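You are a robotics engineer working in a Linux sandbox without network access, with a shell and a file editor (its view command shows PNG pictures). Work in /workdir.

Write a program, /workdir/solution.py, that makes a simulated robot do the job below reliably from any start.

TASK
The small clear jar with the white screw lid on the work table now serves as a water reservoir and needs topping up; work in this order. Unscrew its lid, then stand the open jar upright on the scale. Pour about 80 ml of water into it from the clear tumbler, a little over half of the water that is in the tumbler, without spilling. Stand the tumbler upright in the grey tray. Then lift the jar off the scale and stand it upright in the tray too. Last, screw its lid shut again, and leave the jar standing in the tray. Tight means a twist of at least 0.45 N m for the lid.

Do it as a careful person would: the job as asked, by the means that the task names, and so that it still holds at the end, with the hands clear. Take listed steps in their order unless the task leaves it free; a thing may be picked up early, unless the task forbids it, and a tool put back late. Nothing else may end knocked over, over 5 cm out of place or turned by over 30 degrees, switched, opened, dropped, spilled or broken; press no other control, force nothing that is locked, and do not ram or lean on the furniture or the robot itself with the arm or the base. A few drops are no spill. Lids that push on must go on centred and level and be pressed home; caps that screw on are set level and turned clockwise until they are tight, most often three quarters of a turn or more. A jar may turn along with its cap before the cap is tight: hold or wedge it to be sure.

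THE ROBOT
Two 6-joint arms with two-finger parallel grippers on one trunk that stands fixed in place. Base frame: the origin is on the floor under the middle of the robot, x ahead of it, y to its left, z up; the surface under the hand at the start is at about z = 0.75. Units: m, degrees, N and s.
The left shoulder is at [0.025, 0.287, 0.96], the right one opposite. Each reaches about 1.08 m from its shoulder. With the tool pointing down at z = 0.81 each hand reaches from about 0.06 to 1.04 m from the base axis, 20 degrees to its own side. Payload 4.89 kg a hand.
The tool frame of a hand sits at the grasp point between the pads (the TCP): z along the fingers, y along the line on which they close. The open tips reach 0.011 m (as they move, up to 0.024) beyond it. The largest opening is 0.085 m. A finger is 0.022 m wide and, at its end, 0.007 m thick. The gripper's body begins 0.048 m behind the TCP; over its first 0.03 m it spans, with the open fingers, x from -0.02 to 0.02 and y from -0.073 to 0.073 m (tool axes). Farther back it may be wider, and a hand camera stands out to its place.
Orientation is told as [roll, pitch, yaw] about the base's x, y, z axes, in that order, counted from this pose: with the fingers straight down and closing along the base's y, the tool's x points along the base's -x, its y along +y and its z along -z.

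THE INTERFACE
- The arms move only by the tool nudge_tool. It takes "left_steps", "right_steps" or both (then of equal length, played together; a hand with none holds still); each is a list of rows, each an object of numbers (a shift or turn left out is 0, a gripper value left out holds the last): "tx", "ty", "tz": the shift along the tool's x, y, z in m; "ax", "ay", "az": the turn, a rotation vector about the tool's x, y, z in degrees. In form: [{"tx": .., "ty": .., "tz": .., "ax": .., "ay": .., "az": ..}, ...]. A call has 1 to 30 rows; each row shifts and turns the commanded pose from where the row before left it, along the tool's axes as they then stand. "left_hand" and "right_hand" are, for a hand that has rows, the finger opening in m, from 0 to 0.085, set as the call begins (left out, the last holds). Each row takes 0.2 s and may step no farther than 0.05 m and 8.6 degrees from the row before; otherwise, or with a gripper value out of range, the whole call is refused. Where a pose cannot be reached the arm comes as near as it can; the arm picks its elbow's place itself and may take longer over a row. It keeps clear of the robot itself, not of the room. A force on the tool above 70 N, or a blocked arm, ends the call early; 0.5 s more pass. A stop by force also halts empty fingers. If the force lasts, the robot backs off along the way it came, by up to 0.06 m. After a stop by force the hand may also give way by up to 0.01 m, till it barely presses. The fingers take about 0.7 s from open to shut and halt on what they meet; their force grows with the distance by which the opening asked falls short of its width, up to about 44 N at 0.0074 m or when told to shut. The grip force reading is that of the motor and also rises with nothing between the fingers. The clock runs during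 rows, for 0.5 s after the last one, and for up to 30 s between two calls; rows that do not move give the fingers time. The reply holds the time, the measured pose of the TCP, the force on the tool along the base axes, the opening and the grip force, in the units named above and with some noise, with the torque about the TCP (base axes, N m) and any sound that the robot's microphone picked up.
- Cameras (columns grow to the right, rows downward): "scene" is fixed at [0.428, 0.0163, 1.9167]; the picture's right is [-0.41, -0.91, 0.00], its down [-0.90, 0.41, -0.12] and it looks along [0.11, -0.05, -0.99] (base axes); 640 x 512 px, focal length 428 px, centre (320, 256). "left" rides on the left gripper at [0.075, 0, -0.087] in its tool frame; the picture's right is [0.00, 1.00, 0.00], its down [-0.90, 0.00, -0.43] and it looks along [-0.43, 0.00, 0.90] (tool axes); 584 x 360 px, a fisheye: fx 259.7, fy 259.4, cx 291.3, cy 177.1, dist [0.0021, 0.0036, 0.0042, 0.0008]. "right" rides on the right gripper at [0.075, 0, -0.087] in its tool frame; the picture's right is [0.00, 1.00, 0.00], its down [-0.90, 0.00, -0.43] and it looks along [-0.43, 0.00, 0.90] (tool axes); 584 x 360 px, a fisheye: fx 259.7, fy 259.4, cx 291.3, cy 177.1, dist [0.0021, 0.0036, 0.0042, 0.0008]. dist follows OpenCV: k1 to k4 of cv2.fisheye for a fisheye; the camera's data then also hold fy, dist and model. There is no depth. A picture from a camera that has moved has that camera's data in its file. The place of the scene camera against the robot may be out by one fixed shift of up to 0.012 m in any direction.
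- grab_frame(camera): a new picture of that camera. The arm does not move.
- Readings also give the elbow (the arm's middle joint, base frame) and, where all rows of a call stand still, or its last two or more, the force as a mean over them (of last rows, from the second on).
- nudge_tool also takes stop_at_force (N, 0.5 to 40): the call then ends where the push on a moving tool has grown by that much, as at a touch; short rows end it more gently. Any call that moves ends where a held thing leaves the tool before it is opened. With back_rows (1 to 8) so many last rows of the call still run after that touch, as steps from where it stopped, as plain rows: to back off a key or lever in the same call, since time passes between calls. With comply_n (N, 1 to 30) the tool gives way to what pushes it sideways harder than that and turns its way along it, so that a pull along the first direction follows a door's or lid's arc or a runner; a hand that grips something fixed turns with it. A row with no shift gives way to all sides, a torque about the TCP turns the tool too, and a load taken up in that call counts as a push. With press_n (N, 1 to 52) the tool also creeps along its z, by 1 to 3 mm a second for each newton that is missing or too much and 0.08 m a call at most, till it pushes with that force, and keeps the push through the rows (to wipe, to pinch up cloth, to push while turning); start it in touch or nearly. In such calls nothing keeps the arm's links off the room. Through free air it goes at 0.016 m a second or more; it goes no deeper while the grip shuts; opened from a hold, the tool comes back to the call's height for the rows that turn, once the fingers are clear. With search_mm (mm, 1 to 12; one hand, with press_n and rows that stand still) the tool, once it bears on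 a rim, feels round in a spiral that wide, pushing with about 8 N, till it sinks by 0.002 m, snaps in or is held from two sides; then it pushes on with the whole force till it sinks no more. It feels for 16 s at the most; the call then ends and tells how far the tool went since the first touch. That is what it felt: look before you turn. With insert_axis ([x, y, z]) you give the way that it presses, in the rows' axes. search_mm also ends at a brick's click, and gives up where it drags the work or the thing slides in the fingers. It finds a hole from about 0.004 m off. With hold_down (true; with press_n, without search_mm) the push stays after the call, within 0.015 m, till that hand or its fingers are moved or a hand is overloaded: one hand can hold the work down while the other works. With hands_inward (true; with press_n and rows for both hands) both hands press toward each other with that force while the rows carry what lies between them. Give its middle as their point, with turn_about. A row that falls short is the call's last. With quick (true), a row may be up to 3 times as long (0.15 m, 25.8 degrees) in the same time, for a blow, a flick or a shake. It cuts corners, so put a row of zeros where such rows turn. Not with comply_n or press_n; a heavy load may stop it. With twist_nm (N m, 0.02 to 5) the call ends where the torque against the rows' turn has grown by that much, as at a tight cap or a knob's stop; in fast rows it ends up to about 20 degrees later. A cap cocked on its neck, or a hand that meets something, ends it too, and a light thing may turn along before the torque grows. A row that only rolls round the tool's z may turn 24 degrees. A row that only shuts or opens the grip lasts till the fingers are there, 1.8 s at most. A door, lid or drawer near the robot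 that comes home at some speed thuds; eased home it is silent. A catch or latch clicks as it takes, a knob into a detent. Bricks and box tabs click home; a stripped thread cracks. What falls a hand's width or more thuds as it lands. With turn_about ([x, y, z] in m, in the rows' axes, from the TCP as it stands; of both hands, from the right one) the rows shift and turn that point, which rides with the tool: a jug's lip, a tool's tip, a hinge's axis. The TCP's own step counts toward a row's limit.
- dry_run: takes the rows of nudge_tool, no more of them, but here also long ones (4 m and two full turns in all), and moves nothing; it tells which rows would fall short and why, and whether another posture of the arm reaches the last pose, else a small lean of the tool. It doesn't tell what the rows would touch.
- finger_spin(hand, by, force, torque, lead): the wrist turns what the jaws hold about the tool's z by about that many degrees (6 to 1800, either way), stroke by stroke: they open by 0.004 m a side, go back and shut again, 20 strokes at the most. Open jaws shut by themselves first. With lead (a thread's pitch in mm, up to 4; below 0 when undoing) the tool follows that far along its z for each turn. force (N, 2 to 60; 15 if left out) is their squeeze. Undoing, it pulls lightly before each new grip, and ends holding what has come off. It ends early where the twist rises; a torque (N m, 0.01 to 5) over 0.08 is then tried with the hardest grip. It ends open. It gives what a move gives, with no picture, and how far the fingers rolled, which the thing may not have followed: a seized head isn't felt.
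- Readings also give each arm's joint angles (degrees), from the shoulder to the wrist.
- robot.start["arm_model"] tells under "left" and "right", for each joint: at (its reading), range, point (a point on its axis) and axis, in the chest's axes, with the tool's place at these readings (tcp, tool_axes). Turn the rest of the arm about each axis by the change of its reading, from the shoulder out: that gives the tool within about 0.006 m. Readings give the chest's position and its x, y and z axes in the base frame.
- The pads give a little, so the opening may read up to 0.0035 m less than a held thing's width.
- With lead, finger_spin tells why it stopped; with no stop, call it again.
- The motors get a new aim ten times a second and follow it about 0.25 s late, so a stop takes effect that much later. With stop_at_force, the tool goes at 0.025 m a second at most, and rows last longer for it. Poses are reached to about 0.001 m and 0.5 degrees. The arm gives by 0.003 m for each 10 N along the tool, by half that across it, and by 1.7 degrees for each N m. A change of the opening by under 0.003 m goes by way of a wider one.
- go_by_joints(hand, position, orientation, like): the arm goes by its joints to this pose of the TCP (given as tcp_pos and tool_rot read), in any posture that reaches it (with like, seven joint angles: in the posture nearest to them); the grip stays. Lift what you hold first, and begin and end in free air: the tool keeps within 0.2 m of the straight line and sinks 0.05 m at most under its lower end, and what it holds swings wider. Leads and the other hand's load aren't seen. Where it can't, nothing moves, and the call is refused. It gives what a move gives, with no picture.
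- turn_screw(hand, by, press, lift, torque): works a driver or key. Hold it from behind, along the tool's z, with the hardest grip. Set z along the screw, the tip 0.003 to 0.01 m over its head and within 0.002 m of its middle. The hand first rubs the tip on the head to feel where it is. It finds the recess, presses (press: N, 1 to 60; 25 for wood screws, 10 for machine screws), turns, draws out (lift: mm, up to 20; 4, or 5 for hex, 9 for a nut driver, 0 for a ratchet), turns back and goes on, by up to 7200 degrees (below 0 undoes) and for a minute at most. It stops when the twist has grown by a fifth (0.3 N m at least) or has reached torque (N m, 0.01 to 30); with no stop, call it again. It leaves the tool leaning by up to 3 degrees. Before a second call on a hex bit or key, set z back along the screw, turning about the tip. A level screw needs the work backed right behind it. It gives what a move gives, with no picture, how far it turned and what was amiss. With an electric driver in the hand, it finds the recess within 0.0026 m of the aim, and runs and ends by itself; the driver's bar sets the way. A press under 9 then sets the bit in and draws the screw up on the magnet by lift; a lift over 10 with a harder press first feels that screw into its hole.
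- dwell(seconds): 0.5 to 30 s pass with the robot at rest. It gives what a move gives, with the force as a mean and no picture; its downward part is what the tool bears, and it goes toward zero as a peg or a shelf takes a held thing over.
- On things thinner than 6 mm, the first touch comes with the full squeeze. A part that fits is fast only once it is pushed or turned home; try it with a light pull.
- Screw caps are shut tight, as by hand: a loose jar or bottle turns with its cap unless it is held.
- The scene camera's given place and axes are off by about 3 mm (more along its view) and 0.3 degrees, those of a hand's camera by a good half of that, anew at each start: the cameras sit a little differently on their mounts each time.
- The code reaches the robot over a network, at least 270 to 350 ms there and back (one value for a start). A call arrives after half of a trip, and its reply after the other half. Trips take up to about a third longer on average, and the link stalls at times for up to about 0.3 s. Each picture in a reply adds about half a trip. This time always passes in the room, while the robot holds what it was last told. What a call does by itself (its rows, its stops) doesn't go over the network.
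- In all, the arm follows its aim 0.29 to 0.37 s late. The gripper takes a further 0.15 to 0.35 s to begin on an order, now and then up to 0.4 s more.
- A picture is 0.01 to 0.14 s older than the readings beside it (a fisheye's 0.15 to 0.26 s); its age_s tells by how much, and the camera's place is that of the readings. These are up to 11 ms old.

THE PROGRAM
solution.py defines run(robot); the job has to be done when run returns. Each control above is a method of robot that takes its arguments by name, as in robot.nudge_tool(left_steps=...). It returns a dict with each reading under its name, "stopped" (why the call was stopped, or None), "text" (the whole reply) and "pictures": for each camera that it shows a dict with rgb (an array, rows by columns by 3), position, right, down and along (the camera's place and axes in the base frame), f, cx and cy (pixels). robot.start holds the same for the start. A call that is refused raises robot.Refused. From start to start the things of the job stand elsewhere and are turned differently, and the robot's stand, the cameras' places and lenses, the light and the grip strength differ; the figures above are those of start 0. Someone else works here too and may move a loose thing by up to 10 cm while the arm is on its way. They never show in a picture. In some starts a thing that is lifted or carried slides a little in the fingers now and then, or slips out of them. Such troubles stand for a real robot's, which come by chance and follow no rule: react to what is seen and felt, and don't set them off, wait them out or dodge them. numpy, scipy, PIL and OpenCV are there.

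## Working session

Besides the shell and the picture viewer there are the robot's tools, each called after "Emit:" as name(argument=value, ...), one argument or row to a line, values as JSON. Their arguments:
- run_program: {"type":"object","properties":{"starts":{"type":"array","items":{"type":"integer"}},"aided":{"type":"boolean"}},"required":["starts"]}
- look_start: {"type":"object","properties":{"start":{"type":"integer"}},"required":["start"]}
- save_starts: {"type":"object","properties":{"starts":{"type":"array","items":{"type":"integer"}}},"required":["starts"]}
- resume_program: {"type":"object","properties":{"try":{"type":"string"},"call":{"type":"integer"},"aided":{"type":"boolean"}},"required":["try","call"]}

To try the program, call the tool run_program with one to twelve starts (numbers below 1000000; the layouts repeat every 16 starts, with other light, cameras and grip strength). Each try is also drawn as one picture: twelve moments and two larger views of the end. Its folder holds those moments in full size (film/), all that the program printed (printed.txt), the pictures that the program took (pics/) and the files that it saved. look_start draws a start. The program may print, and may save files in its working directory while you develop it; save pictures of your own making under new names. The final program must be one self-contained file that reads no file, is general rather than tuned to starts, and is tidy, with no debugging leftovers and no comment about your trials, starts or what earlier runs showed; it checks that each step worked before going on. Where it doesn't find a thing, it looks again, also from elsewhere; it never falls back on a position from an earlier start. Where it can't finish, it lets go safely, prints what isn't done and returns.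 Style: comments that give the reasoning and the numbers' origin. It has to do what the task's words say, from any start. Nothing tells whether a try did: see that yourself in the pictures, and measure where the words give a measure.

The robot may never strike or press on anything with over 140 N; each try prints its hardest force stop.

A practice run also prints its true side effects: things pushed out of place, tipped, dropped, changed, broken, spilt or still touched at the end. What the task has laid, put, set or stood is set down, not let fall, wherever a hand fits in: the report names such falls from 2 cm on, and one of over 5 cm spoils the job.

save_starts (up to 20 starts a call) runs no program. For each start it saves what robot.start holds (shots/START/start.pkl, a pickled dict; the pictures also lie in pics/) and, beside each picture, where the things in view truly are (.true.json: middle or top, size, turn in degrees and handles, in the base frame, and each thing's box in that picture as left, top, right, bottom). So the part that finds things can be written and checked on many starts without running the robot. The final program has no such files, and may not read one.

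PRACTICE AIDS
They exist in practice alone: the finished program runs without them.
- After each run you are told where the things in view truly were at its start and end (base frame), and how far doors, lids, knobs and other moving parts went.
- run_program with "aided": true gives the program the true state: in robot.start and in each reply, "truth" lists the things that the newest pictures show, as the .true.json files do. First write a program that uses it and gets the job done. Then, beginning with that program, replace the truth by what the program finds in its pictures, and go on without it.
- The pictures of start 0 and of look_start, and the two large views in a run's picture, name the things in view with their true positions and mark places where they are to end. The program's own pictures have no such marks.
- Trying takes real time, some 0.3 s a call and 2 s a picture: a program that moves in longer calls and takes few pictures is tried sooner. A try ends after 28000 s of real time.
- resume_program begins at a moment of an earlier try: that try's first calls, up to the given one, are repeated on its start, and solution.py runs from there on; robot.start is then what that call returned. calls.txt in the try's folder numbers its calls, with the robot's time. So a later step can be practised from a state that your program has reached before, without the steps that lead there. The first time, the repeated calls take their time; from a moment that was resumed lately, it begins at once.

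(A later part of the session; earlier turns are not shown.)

View /workdir/dev/a.png

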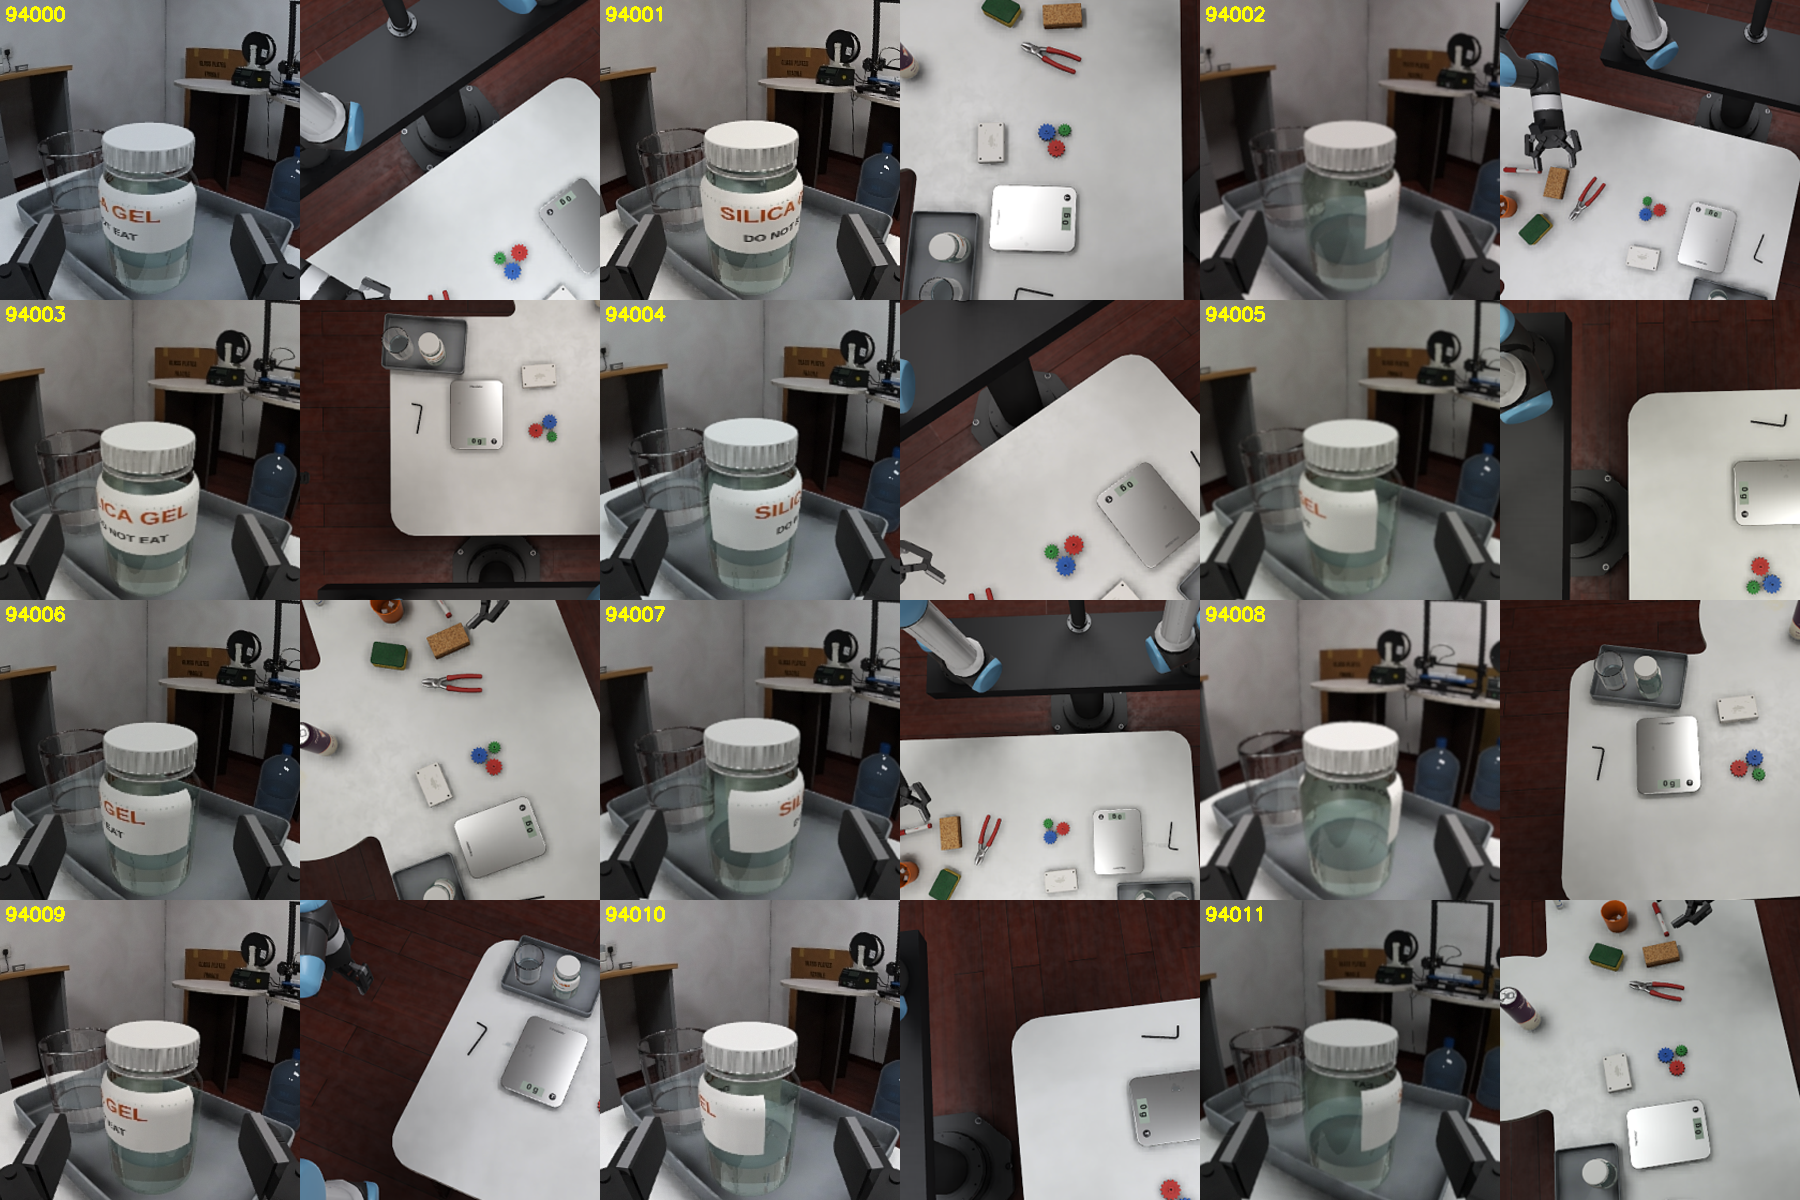

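View /workdir/runs/044_start94001/film.png

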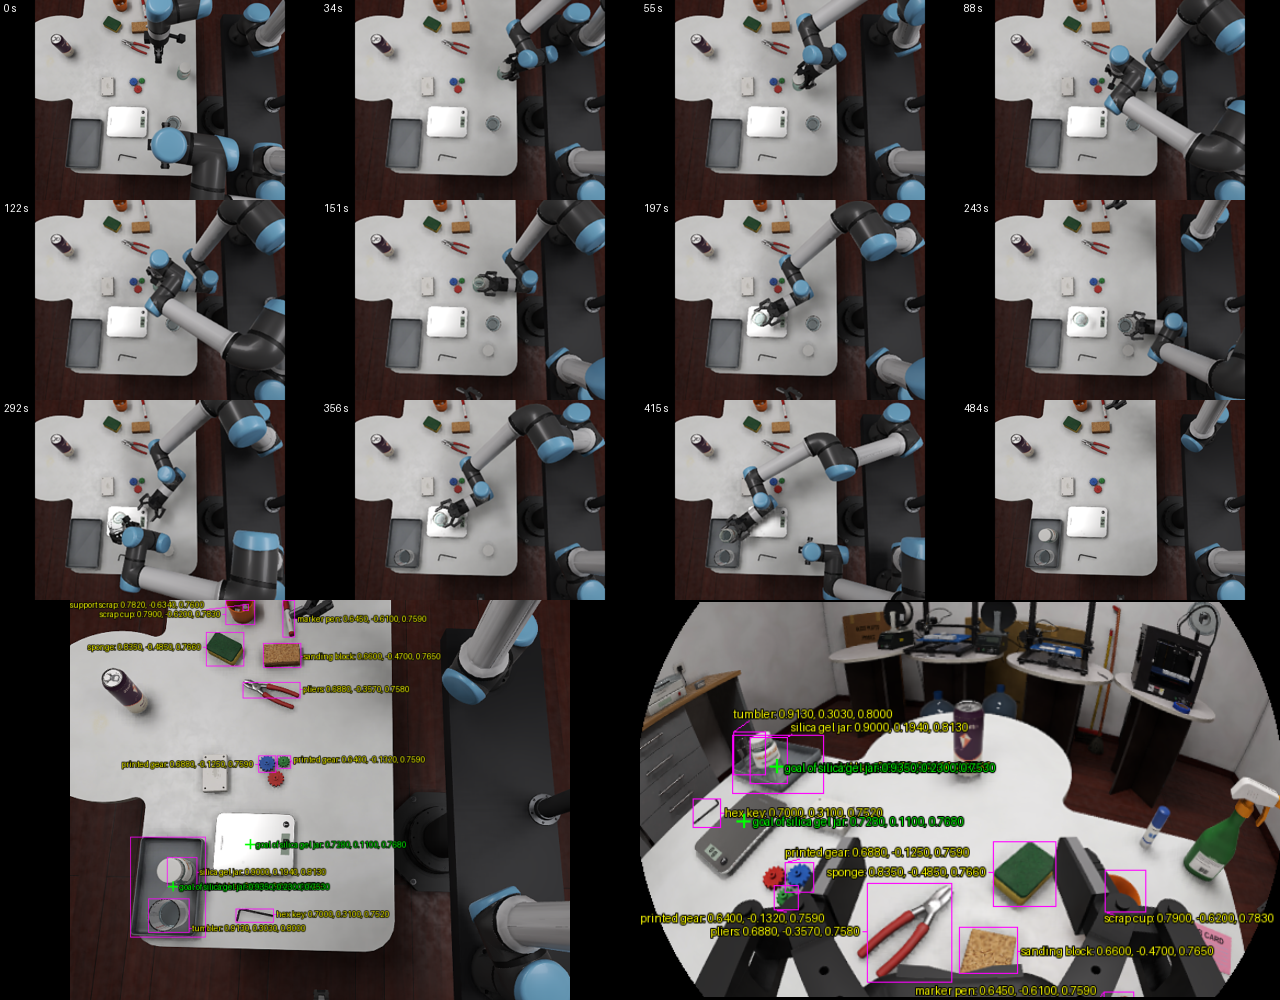

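```bash
cd /workdir && sed -n 260,900p solution.py | head -c 29000
```

```text
            (r, angle, _), z = start + s * (end - start), np.interp(s, slope, (start[2], end[2]))
            R = turn(spin, s) @ Ra
            return base + r * heading(angle) + z * UP + HAND * R[:, 2] + aside * np.sin(np.pi * s), R
        return path

    def screw(self, centre, angle):
        """The path that turns the tool about the upright line through centre, rising as the lid's thread does."""
        p, R = self.p, self.R
        return lambda s: (centre + turn(UP, s * angle) @ (p - centre) + s * angle / 360 * PITCH * UP,
                          turn(UP, s * angle) @ R)

    def call(self, control, **arguments):
        """Returns why the call was stopped, or None. Fingers that have closed to well under the jar's neck, the
        narrowest that there is to hold, have lost their load."""
        reply = getattr(self.robot, control)(**arguments)
        self.readings.update(reply)
        if self.held and self.width < 2 * NECK_R - 0.01:
            raise Slipped(self.held)
        return reply["stopped"]

    def play(self, rows, **options):
        return self.call("nudge_tool", **{f"{self.side}_steps": rows}, **options)

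    def follow(self, *paths, step=0.04, spin=7.0, **options):
        """Play paths in rows of at most step and spin, each eased in and out, in as few calls of 30 rows as can be.
        Returns why it stopped, or None."""
        calls = []
        for path in paths:
            full_rows = pieces(path, step, spin)
            parts = int(np.ceil(full_rows / 27))
            for k in range(parts):
                count = int(np.ceil(full_rows / parts)) + 2
                ease = np.minimum(3, np.minimum(np.arange(1, count + 1), np.arange(count, 0, -1)))
                rows = rows_through([path((k + s) / parts) for s in np.r_[0, np.cumsum(ease)] / ease.sum()])
                if not calls or len(calls[-1]) + len(rows) > 30:
                    calls.append([])
                calls[-1] += rows
        return next(filter(None, (self.play(rows, **options) for rows in calls)), None)

    def move(self, p, R=None, **options):
        return self.follow(straight(self.p, self.R, p, self.R if R is None else R), **options)

    def settle(self, p, R, within=0.001):
        """Correct the small miss that is left after a move. The joints have some play, so a full correction
        would overshoot."""
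        if pieces(straight(self.p, self.R, p, R), 0.008, 4) > 1:
            self.move(p, R, step=0.012, spin=4)
        for _ in range(4):
            if norm(p - self.p) < within and norm(turn_between(self.R, R)) < 600 * within:
                return
            self.play(rows_through([straight(self.p, self.R, p, R)(s) for s in (0, 0.4, 0.8)]))

    def touch(self, shift, force=3.0, step=0.0012):
        """Creep along shift till the push grows by force, and tell if it did. The stop comes 0.3 s late, which at
        the usual pace is under 2 mm or about 10 N."""
        return self.move(self.p + shift, step=step, stop_at_force=force) is not None

    def load(self):
        """The weight that the hand bears, in N."""
        self.call("dwell", seconds=1.0)
        return -self.read("mean force")[2]

    def grip(self, width):
        self.play([{}], **{f"{self.side}_hand": float(width)})

    def rest(self, flipped):
        """A pose high up and out at the arm's own side. With the level hand turned in by 20 degrees, the tool swings
        0.18 wide between the two postures, of the 0.2 that go_by_joints allows."""
        if flipped:
            return np.array([0.62, -0.45, 1.05]) * self.mirror, from_side(20 * self.mirror[1], 15)
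        return np.array([0.52, -0.47, 1.12]) * self.mirror, from_above(0)

    def change_posture(self):
        """Go from the one rest to the other. If the robot finds no way there, ask for a place a little higher."""
        flipped = not self.flipped
        rest, R = self.rest(flipped)
        angles = Rotation.from_matrix(R @ POINTING_DOWN).as_euler("xyz", degrees=True)
        for p in (rest + 0.02 * k * UP for k in range(4)):
            with suppress(self.robot.Refused):
                self.call("go_by_joints", hand=self.side, position=p.tolist(), orientation=angles.tolist(),
                          like=np.insert(self.solve(p, R, flipped)[0], 2, 0.0).tolist())
            if self.flipped == flipped and norm(self.p - p) < 0.02:
                return
        raise Trouble(f"the {self.side} arm did not get into its posture")

    def look(self):
        picture = self.robot.grab_frame(camera=self.side)["pictures"][self.side]
        return View(picture, self.p + self.R @ self.mount)


# ----------------------------------------------------------------------------------------------------------------
# Sight. The things are clear or white on a white table, so they are found by their outlines: a model's edges are
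# projected into the picture, and the pose wins at which the picture has edges that run the same way.
# ----------------------------------------------------------------------------------------------------------------

def blurred(image, sigma):
    return cv2.GaussianBlur(image, (0, 0), sigma)


class View:
    """A picture with its camera, and maps of its edges and tones."""

    def __init__(self, picture, eye=None):
        self.picture = picture
        self.axes = np.array([picture[k] for k in ("right", "down", "along")], float)
        self.eye = np.array(picture["position"] if eye is None else eye, float)
        # On a log scale an edge counts the same in light and in shade; the 30 keeps the grain of dark parts down.
        image = blurred(np.log(picture["rgb"].astype(np.float32) + 30), 0.7)
        grey = image.mean(2)
        table = grey > np.percentile(grey, 90) - 0.3
        gx, gy = (cv2.Sobel(image, cv2.CV_32F, a, 1 - a) / 8 for a in (1, 0))
        energy = (gx * gx + gy * gy).sum(2)
        floor = 3 * np.median(energy[table]) + 2e-5
        # The direction is kept as a doubled angle, so that light-on-dark and dark-on-light count alike. Each edge
        # is scaled to the strongest one next to it, so that a faint one counts as much as a bold one, and to the
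        # slope that is left after a wide blur, which puts down soft shadows.
        soft = (blurred(gx, 4.0) ** 2 + blurred(gy, 4.0) ** 2).sum(2)
        scale = cv2.dilate(energy, np.ones((5, 5))) + floor + 3 * soft
        # Tones count from the table's: lid and table are alike, and the tray is 0.35 to 0.55 darker.
        tint = image - np.median(image[table], 0)
        pale = np.clip((0.3 - np.ptp(tint, axis=2)) / 0.1, 0, 1) * np.clip((tint.mean(2) + 0.8) / 0.2, 0, 1)
        dark_line = cv2.morphologyEx(grey, cv2.MORPH_BLACKHAT, np.ones((9, 9)))
        self.maps = {"edges": np.dstack([(gx * gx - gy * gy).sum(2), 2 * (gx * gy).sum(2)]) / scale[..., None],
                     "pale": pale,
                     "blank": pale / (1 + energy / (floor + 5e-4)),
                     "grey": np.clip(2 - np.abs(tint.mean(2) + 0.45) / 0.17, 0.5, 1),
                     "dark line": cv2.dilate(np.clip(dark_line / 0.15, 0, 1), np.ones((3, 3)))}
        self.softened = {}

    def pixels(self, points):
        """Column and row of points in the base frame, counted from the middle of the first pixel."""
        c = self.picture
        x, y, z = np.moveaxis((points - self.eye) @ self.axes.T, -1, 0)
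        if c.get("model") == "fisheye":
            r = np.hypot(x, y) + 1e-9
            angle = np.minimum(np.arctan2(r, z), 1.5)
            gain = angle * np.polyval(np.r_[c["dist"][::-1], 1], angle * angle) / r
        else:
            gain = 1 / z
        return c["cx"] - 0.5 + c["f"] * gain * x, c["cy"] - 0.5 + c.get("fy", c["f"]) * gain * y

    def sample(self, name, u, v, blur):
        if (name, blur) not in self.softened:
            self.softened[name, blur] = blurred(np.float32(self.maps[name]), blur)
        return cv2.remap(self.softened[name, blur], np.float32(u), np.float32(v), cv2.INTER_LINEAR)

    def tone(self, name, points, blur):
        return self.sample(name, *self.pixels(points), blur if blur > 1 else 0.4)

    def agreement(self, points, tangents, thickness, blur):
        """For each model point, about -1 to 1: how well an edge in the picture runs along its tangent. A point in
        the middle of a rod looks for the edge at the rod's side."""
        u, v = self.pixels(points)
        u2, v2 = self.pixels(points + 0.001 * tangents)
        length = np.hypot(u2 - u, v2 - v) + 1e-9
        nx, ny = (v2 - v) / length, (u - u2) / length
        aside = thickness * self.picture["f"] / np.linalg.norm(points - self.eye, axis=-1)
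        edges = self.sample("edges", u + aside * nx, v + aside * ny, blur) * np.hypot(1, blur / 1.1)
        return edges[..., 0] * (nx * nx - ny * ny) + edges[..., 1] * 2 * nx * ny


def grid(*ticks):
    return np.stack(np.meshgrid(*ticks, indexing="ij"), -1).reshape(-1, len(ticks))


def near(pose, reach):
    """Ranges round a place, and round a yaw as far as moves an edge 0.1 m from the middle by reach."""
    return [(v - r, v + r) for v, r in zip(pose, (reach, reach, 600 * reach))]


def climb(score, start, steps, halvings):
    """Go uphill from start over a star of neighbours, halving the steps at each top. Gives the score and the top."""
    star = grid(*[[0, -1, 1]] * len(start)) * steps
    for _ in range(halvings):
        for _ in range(8):
            scores = score(start + star)
            start = start + star[scores.argmax()]
            if scores.argmax() == 0:
                break
        star = star / 2
    return float(scores.max()), start


def search(view, score, ranges, steps, middle, keep=8):
    """Try a grid of poses, climb from its best peaks, and give them as (score, pose), the best first.
    score(poses, blur) rates poses; the blur is matched to the grid's step as it looks at the point middle, so
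    that no peak falls through."""
    ticks = [np.arange(low, high + step / 2, step) for (low, high), step in zip(ranges, steps)]
    poses = grid(*ticks)
    pixels_a_step = steps[0] * view.picture["f"] / norm(middle - view.eye)
    blur = float(np.clip(np.round(0.9 * pixels_a_step) / 2, 0.8, 4.0))
    coarse = np.concatenate([score(part, blur) for part in np.array_split(poses, 1 + len(poses) // 2000)])
    cube = coarse.reshape([len(t) for t in ticks])
    peaks = np.flatnonzero(cube == ndimage.maximum_filter(cube, 3))
    found = []
    for pose in poses[peaks[np.argsort(-coarse[peaks])[:keep]]]:
        _, pose = climb(lambda p: score(p, blur), pose, np.array(steps) / 2, 2)
        found.append(climb(lambda p: score(p, 0.8), pose, np.array(steps) / 4, 4))
    return sorted(found, key=lambda f: -f[0])


def arc(radius, height, count, span=360.0, thickness=0.0):
    """Part of a level circle on a vessel, its middle facing the camera.
    Rows: radius, height, angle, side (0 here), thickness."""
    angles = np.radians(span) * ((np.arange(count) + 0.5) / count - 0.5)
    return np.array([[radius, height, a, 0, thickness] for a in angles])


def walls(low, high, count):
    """The two silhouette lines of a vessel (side 1 and -1), between two (radius, height)."""
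    return np.array([[r, h, 0, side, 0] for r, h in np.linspace(low, high, count) for side in (1, -1)])


class Round:
    """The looks of a round thing: its size, its edges, and places at which it shows a certain tone. A score of
    sure lies between what it gets in a close picture (0.3 to 0.5) and what anything else gets."""

    def __init__(self, radius, height, sure, edges, tone=None, tone_at=np.zeros((0, 5))):
        self.radius, self.height, self.sure = radius, height, sure
        self.rows, self.count, self.tone = np.vstack(edges + [tone_at]), sum(map(len, edges)), tone

    def rate(self, view, feet, blur, axis=UP):
        """How well it fits the picture, for many places of its foot."""
        radius, height, angle, side, thickness = self.rows.T
        across = np.cross(axis, view.eye - feet)
        distance = np.linalg.norm(across, axis=1, keepdims=True) + 1e-9
        u, w = np.cross(across / distance, axis)[:, None], (across / distance)[:, None]
        angle = (angle + side * np.arccos(np.minimum(radius / distance, 1)))[..., None]
        points = feet[:, None] + radius[:, None] * (np.cos(angle) * u + np.sin(angle) * w) + height[:, None] * axis
        tangents = np.where(side[:, None] == 0, np.cos(angle) * w - np.sin(angle) * u, axis)
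        n = self.count
        score = view.agreement(points[:, :n], tangents[:, :n], thickness[:n], blur).mean(1)
        return score * view.tone(self.tone, points[:, n:], blur).mean(1) if self.tone else score

    def search(self, view, ranges, step, floor):
        """Where it stands upright; a pose is (x, y), and floor(poses) tells the height of what it stands on."""
        return search(view, lambda xy, blur: self.rate(view, np.c_[xy, floor(xy)], blur),
                      ranges, (step, step), at(np.mean(ranges, 1), TABLE + self.height / 2))

    def search_held(self, view, foot, axis, p, R):
        """Where its foot is in a hand at (p, R), near the given one, and the score. Hanging between two flat pads it
        can only slide to and fro and down, and its top cannot be below the fingertips."""
        fingertips = p + np.array([[x, 0, tip_reach(2 * self.radius)] for x in (-0.011, 0.011)]) @ R.T
        lowest = self.height + ((foot - fingertips) @ axis).max()
        back_and_down = np.array([np.cross(R[:, 1], axis), -axis])

        def rate(slides, blur):
            return self.rate(view, foot + slides @ back_and_down, blur, axis) - (slides[:, 1] > lowest)
        fits = (search(view, rate, [(-0.002, 0.002)] * 2, (0.001, 0.001), p, 1)[0],
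                search(view, rate, [(-0.014, 0.02), (-0.018, lowest)], (0.002, 0.002), p, 4)[0])
        # It is taken to have slid only if that fits clearly better.
        score, slide = fits[fits[1][0] > fits[0][0] + 0.04]
        return foot + slide @ back_and_down, score


def line(a, b, count):
    """Points on a straight edge. Rows: the point and its tangent."""
    a, b = np.array(a, float), np.array(b, float)
    return np.c_[np.linspace(a, b, count), np.tile((b - a) / norm(b - a), (count, 1))]


def rectangle(half, z, count, x=0.0):
    """The four sides of a level rectangle, without its rounded corners."""
    a, b = 0.8 * np.array(half)
    return np.vstack([side for s in (1, -1) for side in (
        line([x + s * half[0], -b, z], [x + s * half[0], b, z], count),
        line([x - a, s * half[1], z], [x + a, s * half[1], z], count))])


class Flat:
    """The looks of a low thing with straight edges, whose pose is (x, y, yaw)."""

    def __init__(self, edges, tone=None, tone_at=np.zeros((0, 6))):
        self.rows, self.count, self.tone = np.vstack(edges + [tone_at]), sum(map(len, edges)), tone

    def rate(self, view, poses, blur):
        c, s = np.cos(np.radians(poses[:, 2:])), np.sin(np.radians(poses[:, 2:]))
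        points, tangents = (np.stack([c * x - s * y, s * x + c * y, z + 0 * c], -1)
                            for x, y, z in (self.rows.T[:3], self.rows.T[3:]))
        points[..., :2] += poses[:, None, :2]
        n = self.count
        score = view.agreement(points[:, :n], tangents[:, :n], 0.0, blur).mean(1)
        return score * view.tone(self.tone, points[:, n:], blur).mean(1) if self.tone else score

    def search(self, view, ranges, step):
        return search(view, lambda poses, blur: self.rate(view, poses, blur), ranges, (step, step, 600 * step),
                      at(np.mean(ranges, 1), TABLE))


# The edges that each thing shows, measured in close pictures; heights count from its foot.
LID_EDGES = np.vstack([arc(0.0303, 0.0155, 28), arc(0.0305, 0.0, 8, 150), walls((0.0307, 0.004), (0.0307, 0.012), 2)])
LID_TOP = np.vstack([arc(0.02, 0.0155, 8), arc(0.008, 0.0155, 4)])
ON_JAR, FAR_SIDE = np.array([0, LID_SHUT, 0, 0, 0]), np.array([0, 0, np.pi, 0, 0])
EITHER_WAY_UP = [arc(0.0303, LID_H, 14, 170), arc(0.0283, LID_H, 20, 240) + FAR_SIDE]      # a lid's upper edge
BODY_EDGES = [walls((0.0361, 0.012), (0.0361, 0.085), 7), arc(0.034, 0.004, 5, 140),
              arc(0.0362, 0.0505, 5, 140), arc(0.032, 0.0937, 4, 140)]                     # the label's two edges
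BEAD_EDGES = [arc(0.029, 0.1034, 24, thickness=s * 0.00145) for s in (1, -1)]              # the ring under the thread
RIM_EDGES = [arc(TUMBLER_R, 0.0914, 20, thickness=s * 0.0008) for s in (1, -1)]
GLASS_EDGES = [walls((0.0362, 0.008), (0.0394, 0.08), 7), arc(0.0363, 0.003, 6, 140)]
LID = Round(LID_R, LID_H, 0.2, [LID_EDGES], "blank", LID_TOP)
HELD_LID = Round(LID_R, LID_H, 0.25, [LID_EDGES])                                          # the hand shades its top
FALLEN_LID = Round(LID_R, LID_H, 0.2, EITHER_WAY_UP, "pale", arc(0.012, 0.002, 8))
SHUT_JAR = Round(JAR_R, LID_SHUT + LID_H, 0.18, BODY_EDGES + [LID_EDGES + ON_JAR], "blank", LID_TOP + ON_JAR)
OPEN_JAR = Round(JAR_R, JAR_H, 0.25, BODY_EDGES + BEAD_EDGES)
TUMBLER = Round(TUMBLER_R, TUMBLER_H, 0.18, RIM_EDGES + GLASS_EDGES, "dark line", arc(TUMBLER_R, 0.0914, 20))
DISPLAY = Flat([rectangle(DISPLAY_HALF, SCALE_TOP, 10)])
SCALE = Flat([rectangle(SCALE_HALF, SCALE_TOP, 8), rectangle(DISPLAY_HALF, SCALE_TOP, 2, DISPLAY_X)])
TRAY = Flat([rectangle(TRAY_HALF, TRAY_RIM, 7), rectangle(TRAY_HALF - 0.003, TRAY_FLOOR, 4)],
            "grey", rectangle(TRAY_HALF / 2, TRAY_FLOOR, 3))

# The edges of the open fingers that a hand's own camera sees, in the tool frame.
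FINGER_EDGES = np.vstack([edge for s in (1, -1) for edge in (
    line([0.011, s * 0.0445, -0.022], [0.011, s * 0.0445, 0.004], 6),
    line([0.011, s * 0.04975, -0.022], [0.011, s * 0.04975, 0.004], 6),
    line([-0.011, s * 0.0432, -0.02], [-0.011, s * 0.0432, 0.003], 6),
    line([0.008, s * 0.0425, 0.0096], [-0.008, s * 0.0425, 0.0096], 6),
    line([0.011, s * 0.0435, 0.0078], [0.011, s * 0.0485, 0.0078], 4))])

# The display's digits at 1 mm a character, averaged from close pictures of it.
FONT = """
....++++.......+++.......+++++......+++++.........+++....++++++++.....++++.....++++++++....+++++......+++++...
..+#####+.....+###+....++#####+....#######+......+###+..+#######+...+######...+########+..+######+...+#####+..
.+##+++##+..+#####+....+##++###+..+##++####......####+..+##+...+....###++##+...+++++###+.+##+.+###..+##+++##+.
.+##...+##..+++###+...+##+...##+..+#+...###.....+####+..+##........+##...+++........+##..###...+##+.##+...+##.
.##+...+##.....+##+.....+....###........+##....+#####+..+##........##+.............+##+..###...+##+.##+...+##+
.##+...+##+....+##+.........+##+.......+##+....##++##+..+###+#++...##+++++.........###...+##+..##+.+##+...+##+
+##+...+##+....+##+.........###+.....+###+....+#+.+##+..########+..########+......+##+....+######...###...+##+
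.##+...+##+....+##+.......+###+......+###+...+#+..+##+..+##+++###+.###+++###......##+.....+######+..+###++###+
.##+...+##+....+##+......+###+........++##+..##+..+##+........+##+.###...+##+....+##+....+##+..###...+#######+
.##+...+##+....+##+.....+###+...........+##++###++####+........###.##+...+##+....###....+##+...+##+....++.+##+
.###...+##.....+##+....+##+.......++....+##+###########.......+##+.##+...+##+...+##+....+##+...+###.......+##.
.+##+..###.....+##+....###+......+###...+##+.+++++###+..+##+..+##+.+##+..+##+...+##+.....##+...+##+.+#+...##+.
..###+###+..+++####++.+####+++++..+########.......+##+..+###+###+...###+###+....+##+.....+##+++###..+###+###+.
..+#####+...+########++#########+..+######+.......+##+...+#####+....+#####+.....+##+......+######+...+#####+..
....+++......+++++++...+++..+++......+++............+......+++.........+++.......++.........+++........+++....
"""
DIGITS = np.hsplit(np.array([[".+#".index(c) for c in row] for row in FONT.split()], float), 10)


def camera_mount(picture, p, R):
    """Where a hand's camera truly sits, in the tool frame, from how it sees its own open fingers. The given place
    is off by up to 4 mm, and the lid has to meet the neck within about 1 mm."""
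    view = View(picture)
    points, tangents = p + FINGER_EDGES[:, :3] @ R.T, FINGER_EDGES[:, 3:] @ R.T

    def rate(errors, blur):
        return view.agreement(points - (errors @ R.T)[:, None], tangents, 0.0, blur).mean(1)
    score, error = search(view, rate, [(-0.006, 0.006)] * 3, (0.001,) * 3, p, 3)[0]
    return (view.eye - p) @ R + (error if score > 0.45 else 0)


def locate(find, views, ranges, step, enough, allowed):
    """The pose of a thing that may be hidden in some of the views, or None. find is its model's search. One view's
    best guesses are tried in all of them, and the two best scores must add up to enough. The scene camera, which
    comes first, is up to 0.016 off, so a hand's camera gives the pose if it sees the thing nearly as well."""
    for first in views:
        found = []
        for guess in [pose for _, pose in find(first, ranges, step) if allowed(pose)][:3]:
            scores, poses = zip(*[find(view, near(guess, 0.016), 0.004)[0] for view in views])
            found.append((sum(sorted(scores)[-2:]), poses[np.argmax((scores[0] - 0.1,) + scores[1:])]))
        score, pose = max((f for f in found if allowed(f[1])), key=lambda f: f[0], default=(0, None))
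        if score > enough:
            return pose
    return None


def bare_spots(views, spots):
    """Those spots round which some view shows nothing but table, out to 0.06."""
    disc = np.array([r * heading(a) for r in (0.012, 0.024, 0.036, 0.048, 0.06) for a in range(0, 360, 10)])
    points = np.c_[spots, np.full(len(spots), TABLE)][:, None] + disc
    blank = np.max([view.tone("blank", points, 0.8) for view in views], 0)
    return spots[np.percentile(blank, 2, axis=1) > 0.6]


def read_display(view, pose):
    """The three digits in the display that lies near this pose, or None. Their cells are 11.2 mm apart."""
    score, (x, y, yaw) = DISPLAY.search(view, near(pose, 0.018), 0.003)[0]
    grey = np.float32(view.picture["rgb"].mean(2))
    cell = grid(np.linspace(0.009, -0.005, 15), np.linspace(0.005, -0.005, 11), [0.0])
    shifts = grid(np.linspace(-0.001, 0.001, 5), np.linspace(-0.001, 0.001, 5), [0.0])
    font = np.array([(d - d.mean()).ravel() / norm(d - d.mean()) for d in DIGITS])
    number = 0
    for middle in (0.0201, 0.0089, -0.0023):
        points = at((x, y), SCALE_TOP) + (cell + shifts[:, None] + [0, middle, 0]) @ turn(UP, yaw).T
        ink = -cv2.remap(grey, *map(np.float32, view.pixels(points)), cv2.INTER_LINEAR)
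        ink -= ink.mean(1, keepdims=True)
        likeness = (ink @ font.T / (np.linalg.norm(ink, axis=1, keepdims=True) + 1e-9)).max(0)
        if score < 0.35 or likeness.max() < 0.7:      # a display scores about 0.7, and the right digit over 0.8
            return None
        number = 10 * number + int(likeness.argmax())
    return number


# ----------------------------------------------------------------------------------------------------------------
# Handling: finding, taking, carrying and setting down
# ----------------------------------------------------------------------------------------------------------------

CARRY = TABLE + CLUTTER + 0.008       # the height of a carried thing's foot: over the clutter and the tray's rim
BACK = 0.07                           # this far back, the fingertips are 0.025 short of a vessel


class Thing:
    """A round thing: how a hand takes it, and what is known of its place. It either stands on its foot or sits in
    the hand."""

    def __init__(self, name, model, arm, width, slants):
        self.name, self.model, self.arm = name, model, arm
        self.width = width                        # what the opening reads with the fingers shut on it
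        self.slants = slants                      # the hand's slants that can take it, the best first
        self.slant = slants[0]                    # the one that it was last taken with
        self.foot = None                          # where it stands or last stood
        self.seat = None                          # its foot and axis in the tool frame, while it is held

    def place(self):
        """Its foot and axis."""
        if self.arm.held is not self:
            return self.foot, UP
        return self.arm.p + self.arm.R @ self.seat[0], self.arm.R @ self.seat[1]

    def sit(self, foot, axis=UP):
        """Note that it is held, and where."""
        self.arm.held, self.seat = self, ((foot - self.arm.p) @ self.arm.R, axis @ self.arm.R)

    def balls(self, foot, axis, margin=0.0):
        return placed(upright_balls(self.model.radius, self.model.height), foot, upright(axis).T, margin)

    def has_slid(self, by=0.012):
        """Whether it is held too far from its proper grip to be worked with."""
        return norm(self.grip_point(self.place()[0], self.arm.R) - self.arm.p) > by

    def carried_to(self, foot, R):
        """The pose of the hand, with axes as near to R as can be, that has the held thing upright at foot."""
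        R = upright(R @ self.seat[1]) @ R
        return foot - R @ self.seat[0], R


class Vessel(Thing):
    """It is taken from the side. holds gives, for each dip of the hand, the TCP's height over the vessel's foot and
    how far it stops short of the axis, which keeps the palm off the vessel."""
    flipped, azimuths, axes = True, range(-120, 121, 3), staticmethod(from_side)

    def __init__(self, name, model, arm, width, holds):
        super().__init__(name, model, arm, width, list(holds))
        self.holds = holds

    def grip_point(self, foot, R):
        height, short = self.holds[min(self.holds, key=lambda dip: abs(dip - dip_of(R)))]
        return foot + height * UP - short * heading(bearing(R[:, 2]))

    def approach(self, R):
        back = -BACK * heading(bearing(R[:, 2]))
        return [back + 0.1 * UP, back + 0.015 * UP, np.zeros(3)]


class Lid(Thing):
    """It is taken from above; where the arm is at its full stretch, the hand leans away from the robot."""
    flipped, azimuths, axes = False, range(-115, 65, 5), staticmethod(from_above)

    def grip_point(self, foot, R):
        """The lowest corner of the fingertips, 0.011 off their middle, ends 2.5 mm over the lid's lower edge."""
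        return foot + (0.0025 - tip_reach(self.width) * R[2, 2] + 0.011 * abs(R[2, 0])) * UP

    def approach(self, R):
        return [0.1 * UP, 0.03 * UP, np.zeros(3)]


class Hands:
    """What the two arms can do with the things on the table, and what is known of where these are."""

    def __init__(self, robot):
        self.robot = robot
        readings = dict(robot.start)
        self.left, self.right = self.arms = [Arm(robot, readings, side) for side in ("left", "right")]
        # The jar is held on its label, and level, which keeps the hand's camera out of the way of the work on the
        # lid. The tumbler is held low, so that the fingers clear the jar's mouth, and with enough dip for the wrist
        # to clear the table. The steeper holds are for a vessel that stands close to the robot.
        self.jar = Vessel("jar", SHUT_JAR, self.right, 0.0716,
                          {1: (0.078, 0.006), 7: (0.078, 0.006), 50: (0.088, 0.005)})
        self.tumbler = Vessel("tumbler", TUMBLER, self.left, 0.0763, {16: (0.052, 0.003), 45: (0.068, 0.005)})
        self.lid = Lid("lid", LID, self.left, 0.0607, (0, 15, 25, 35))
        self.flats = {}                           # (x, y, yaw) of SCALE and TRAY

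    # ---- what is where ----

    def loose(self, without=None):
        """The things whose own place is known; a lid that is on the jar has none."""
        return [t for t in (self.jar, self.tumbler, self.lid) if t is not without and t.place()[0] is not None]

    def on(self, flat, x, y, z):
        """A point given in the axes of the scale or the tray."""
        pose = self.flats[flat]
        return at(pose, z) + turn(UP, pose[2]) @ [x, y, 0.0]

    def floor(self, xy):
        """For each place, the height of what a thing stands on there."""
        z = np.full(len(xy), TABLE)
        for flat, half, height in ((SCALE, SCALE_HALF, SCALE_TOP), (TRAY, TRAY_HALF, TRAY_FLOOR)):
            local = (xy - self.flats[flat][:2]) @ turn(UP, self.flats[flat][2])[:2, :2]
            z[(np.abs(local) < half).all(1)] = height
        return z

    def footing(self, xy):
        return at(xy, self.floor(np.array([xy[:2]]))[0])

    def vacant(self, xy, without=None):
        """One round thing fits another's model fairly well, so no find may overlap a known thing."""
        return all(norm(xy - t.place()[0][:2]) > 0.055 or t.place()[0][2] > TABLE + 0.1 for t in self.loose(without))

    def scene(self):
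        return View(self.robot.grab_frame(camera="scene")["pictures"]["scene"])

    def hunt(self, name, find, ranges, step, enough, allowed, views=None):
        """Search with all cameras; if that fails, move the empty hands and search again."""
        for where in (None, (0.5, 0.4), (0.45, 0.2), (0.65, 0.25)):
            for arm in self.arms:
              
```

```bash
cd /workdir && cat dev/c.sh; ls runs/044_start94010/pics | grep png | tr '\n' ' '; echo; cut -c1-170 runs/044_start94010/calls.txt | sed -n 50,150p
```

```text
f=$(ls -d /workdir/runs/$1*/ | head -1); g=$f/log.txt; [ -f $g ] || g=$f/printed.txt
sed -n "/^\[ *$2 /,/^\[ *$3 /p" $g | grep -v "PIC" | sed 's/cpu.*//; s/STOP stopped in/STOP/; s/(left hand)//; s/(right hand)//; s/the force on the tool changed by as mu.*/force/' | cut -c1-${4:-170}
000_left.png 000_right.png 000_scene.png 007_right.png 010_right.png 012_right.png 015_right.png 032_scene.png 040_left.png 049_right.png 060_right.png 064_left.png 067_left.png 069_left.png 071_scene.png 078_right.png 079_right.png 080_left.png 084_right.png 086_scene.png 092_left.png 099_left.png 101_scene.png 105_right.png 108_right.png 110_right.png 113_scene.png 122_right.png 123_scene.png 124_right.png 126_left.png 128_left.png 130_left.png 133_right.png 136_left.png 137_right.png 147_right.png 170_right.png 173_right.png 175_scene.png 
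50 151.8 s nudge_tool
51 152.2 s grab_frame
52 155.4 s nudge_tool
53 155.8 s grab_frame
54 159.6 s nudge_tool
55 161.4 s dwell
56 178.5 s nudge_tool
57 180.4 s dwell
58 185.4 s nudge_tool
59 185.8 s grab_frame
60 186.7 s grab_frame
61 187.9 s grab_frame
62 193.1 s nudge_tool
63 196.7 s nudge_tool
64 197.1 s grab_frame
65 202.9 s nudge_tool
66 203.4 s grab_frame
67 206.9 s nudge_tool
68 208.8 s dwell
69 218.6 s nudge_tool
70 220.4 s dwell
71 220.8 s grab_frame
72 222.9 s nudge_tool
73 225.9 s nudge_tool
74 228.2 s nudge_tool
75 229.9 s nudge_tool
76 232.3 s nudge_tool
77 232.7 s grab_frame
78 237.9 s nudge_tool
79 238.2 s grab_frame
80 241.7 s nudge_tool
81 245.4 s go_by_joints
82 249.0 s nudge_tool
83 249.4 s grab_frame
84 252.4 s nudge_tool
85 252.7 s grab_frame
86 256.5 s nudge_tool
87 256.9 s grab_frame
88 259.2 s nudge_tool
89 261.7 s nudge_tool
90 262.1 s grab_frame
91 270.1 s nudge_tool
92 272.0 s dwell
93 281.0 s nudge_tool
94 282.9 s dwell
95 285.9 s nudge_tool
96 288.4 s nudge_tool
97 290.0 s nudge_tool
98 290.4 s grab_frame
99 291.8 s grab_frame
100 294.1 s grab_frame
101 299.6 s nudge_tool
102 299.9 s grab_frame
103 302.6 s nudge_tool
104 303.0 s grab_frame
105 306.4 s nudge_tool
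106 306.8 s grab_frame
107 310.1 s nudge_tool
108 310.7 s grab_frame
109 314.1 s nudge_tool
110 320.7 s nudge_tool
111 321.1 s grab_frame
112 321.9 s grab_frame
113 324.4 s nudge_tool
114 325.9 s nudge_tool
115 327.3 s nudge_tool
116 329.6 s nudge_tool
117 330.9 s nudge_tool
118 332.5 s nudge_tool
119 334.4 s nudge_tool
120 337.1 s nudge_tool
121 337.4 s grab_frame
122 340.3 s nudge_tool
123 342.3 s nudge_tool
124 343.7 s nudge_tool
125 346.3 s nudge_tool
126 351.2 s nudge_tool
127 352.9 s nudge_tool
128 356.7 s nudge_tool
129 358.2 s nudge_tool
130 360.5 s nudge_tool
131 365.5 s nudge_tool
132 367.1 s nudge_tool
133 371.0 s nudge_tool
134 373.5 s nudge_tool
135 376.7 s nudge_tool
136 378.8 s nudge_tool
137 380.6 s nudge_tool
138 382.5 s nudge_tool
139 384.6 s nudge_tool
140 389.6 s nudge_tool
141 390.0 s grab_frame
142 392.4 s nudge_tool
143 394.9 s nudge_tool
144 395.4 s grab_frame
145 401.8 s nudge_tool
146 402.1 s grab_frame
```

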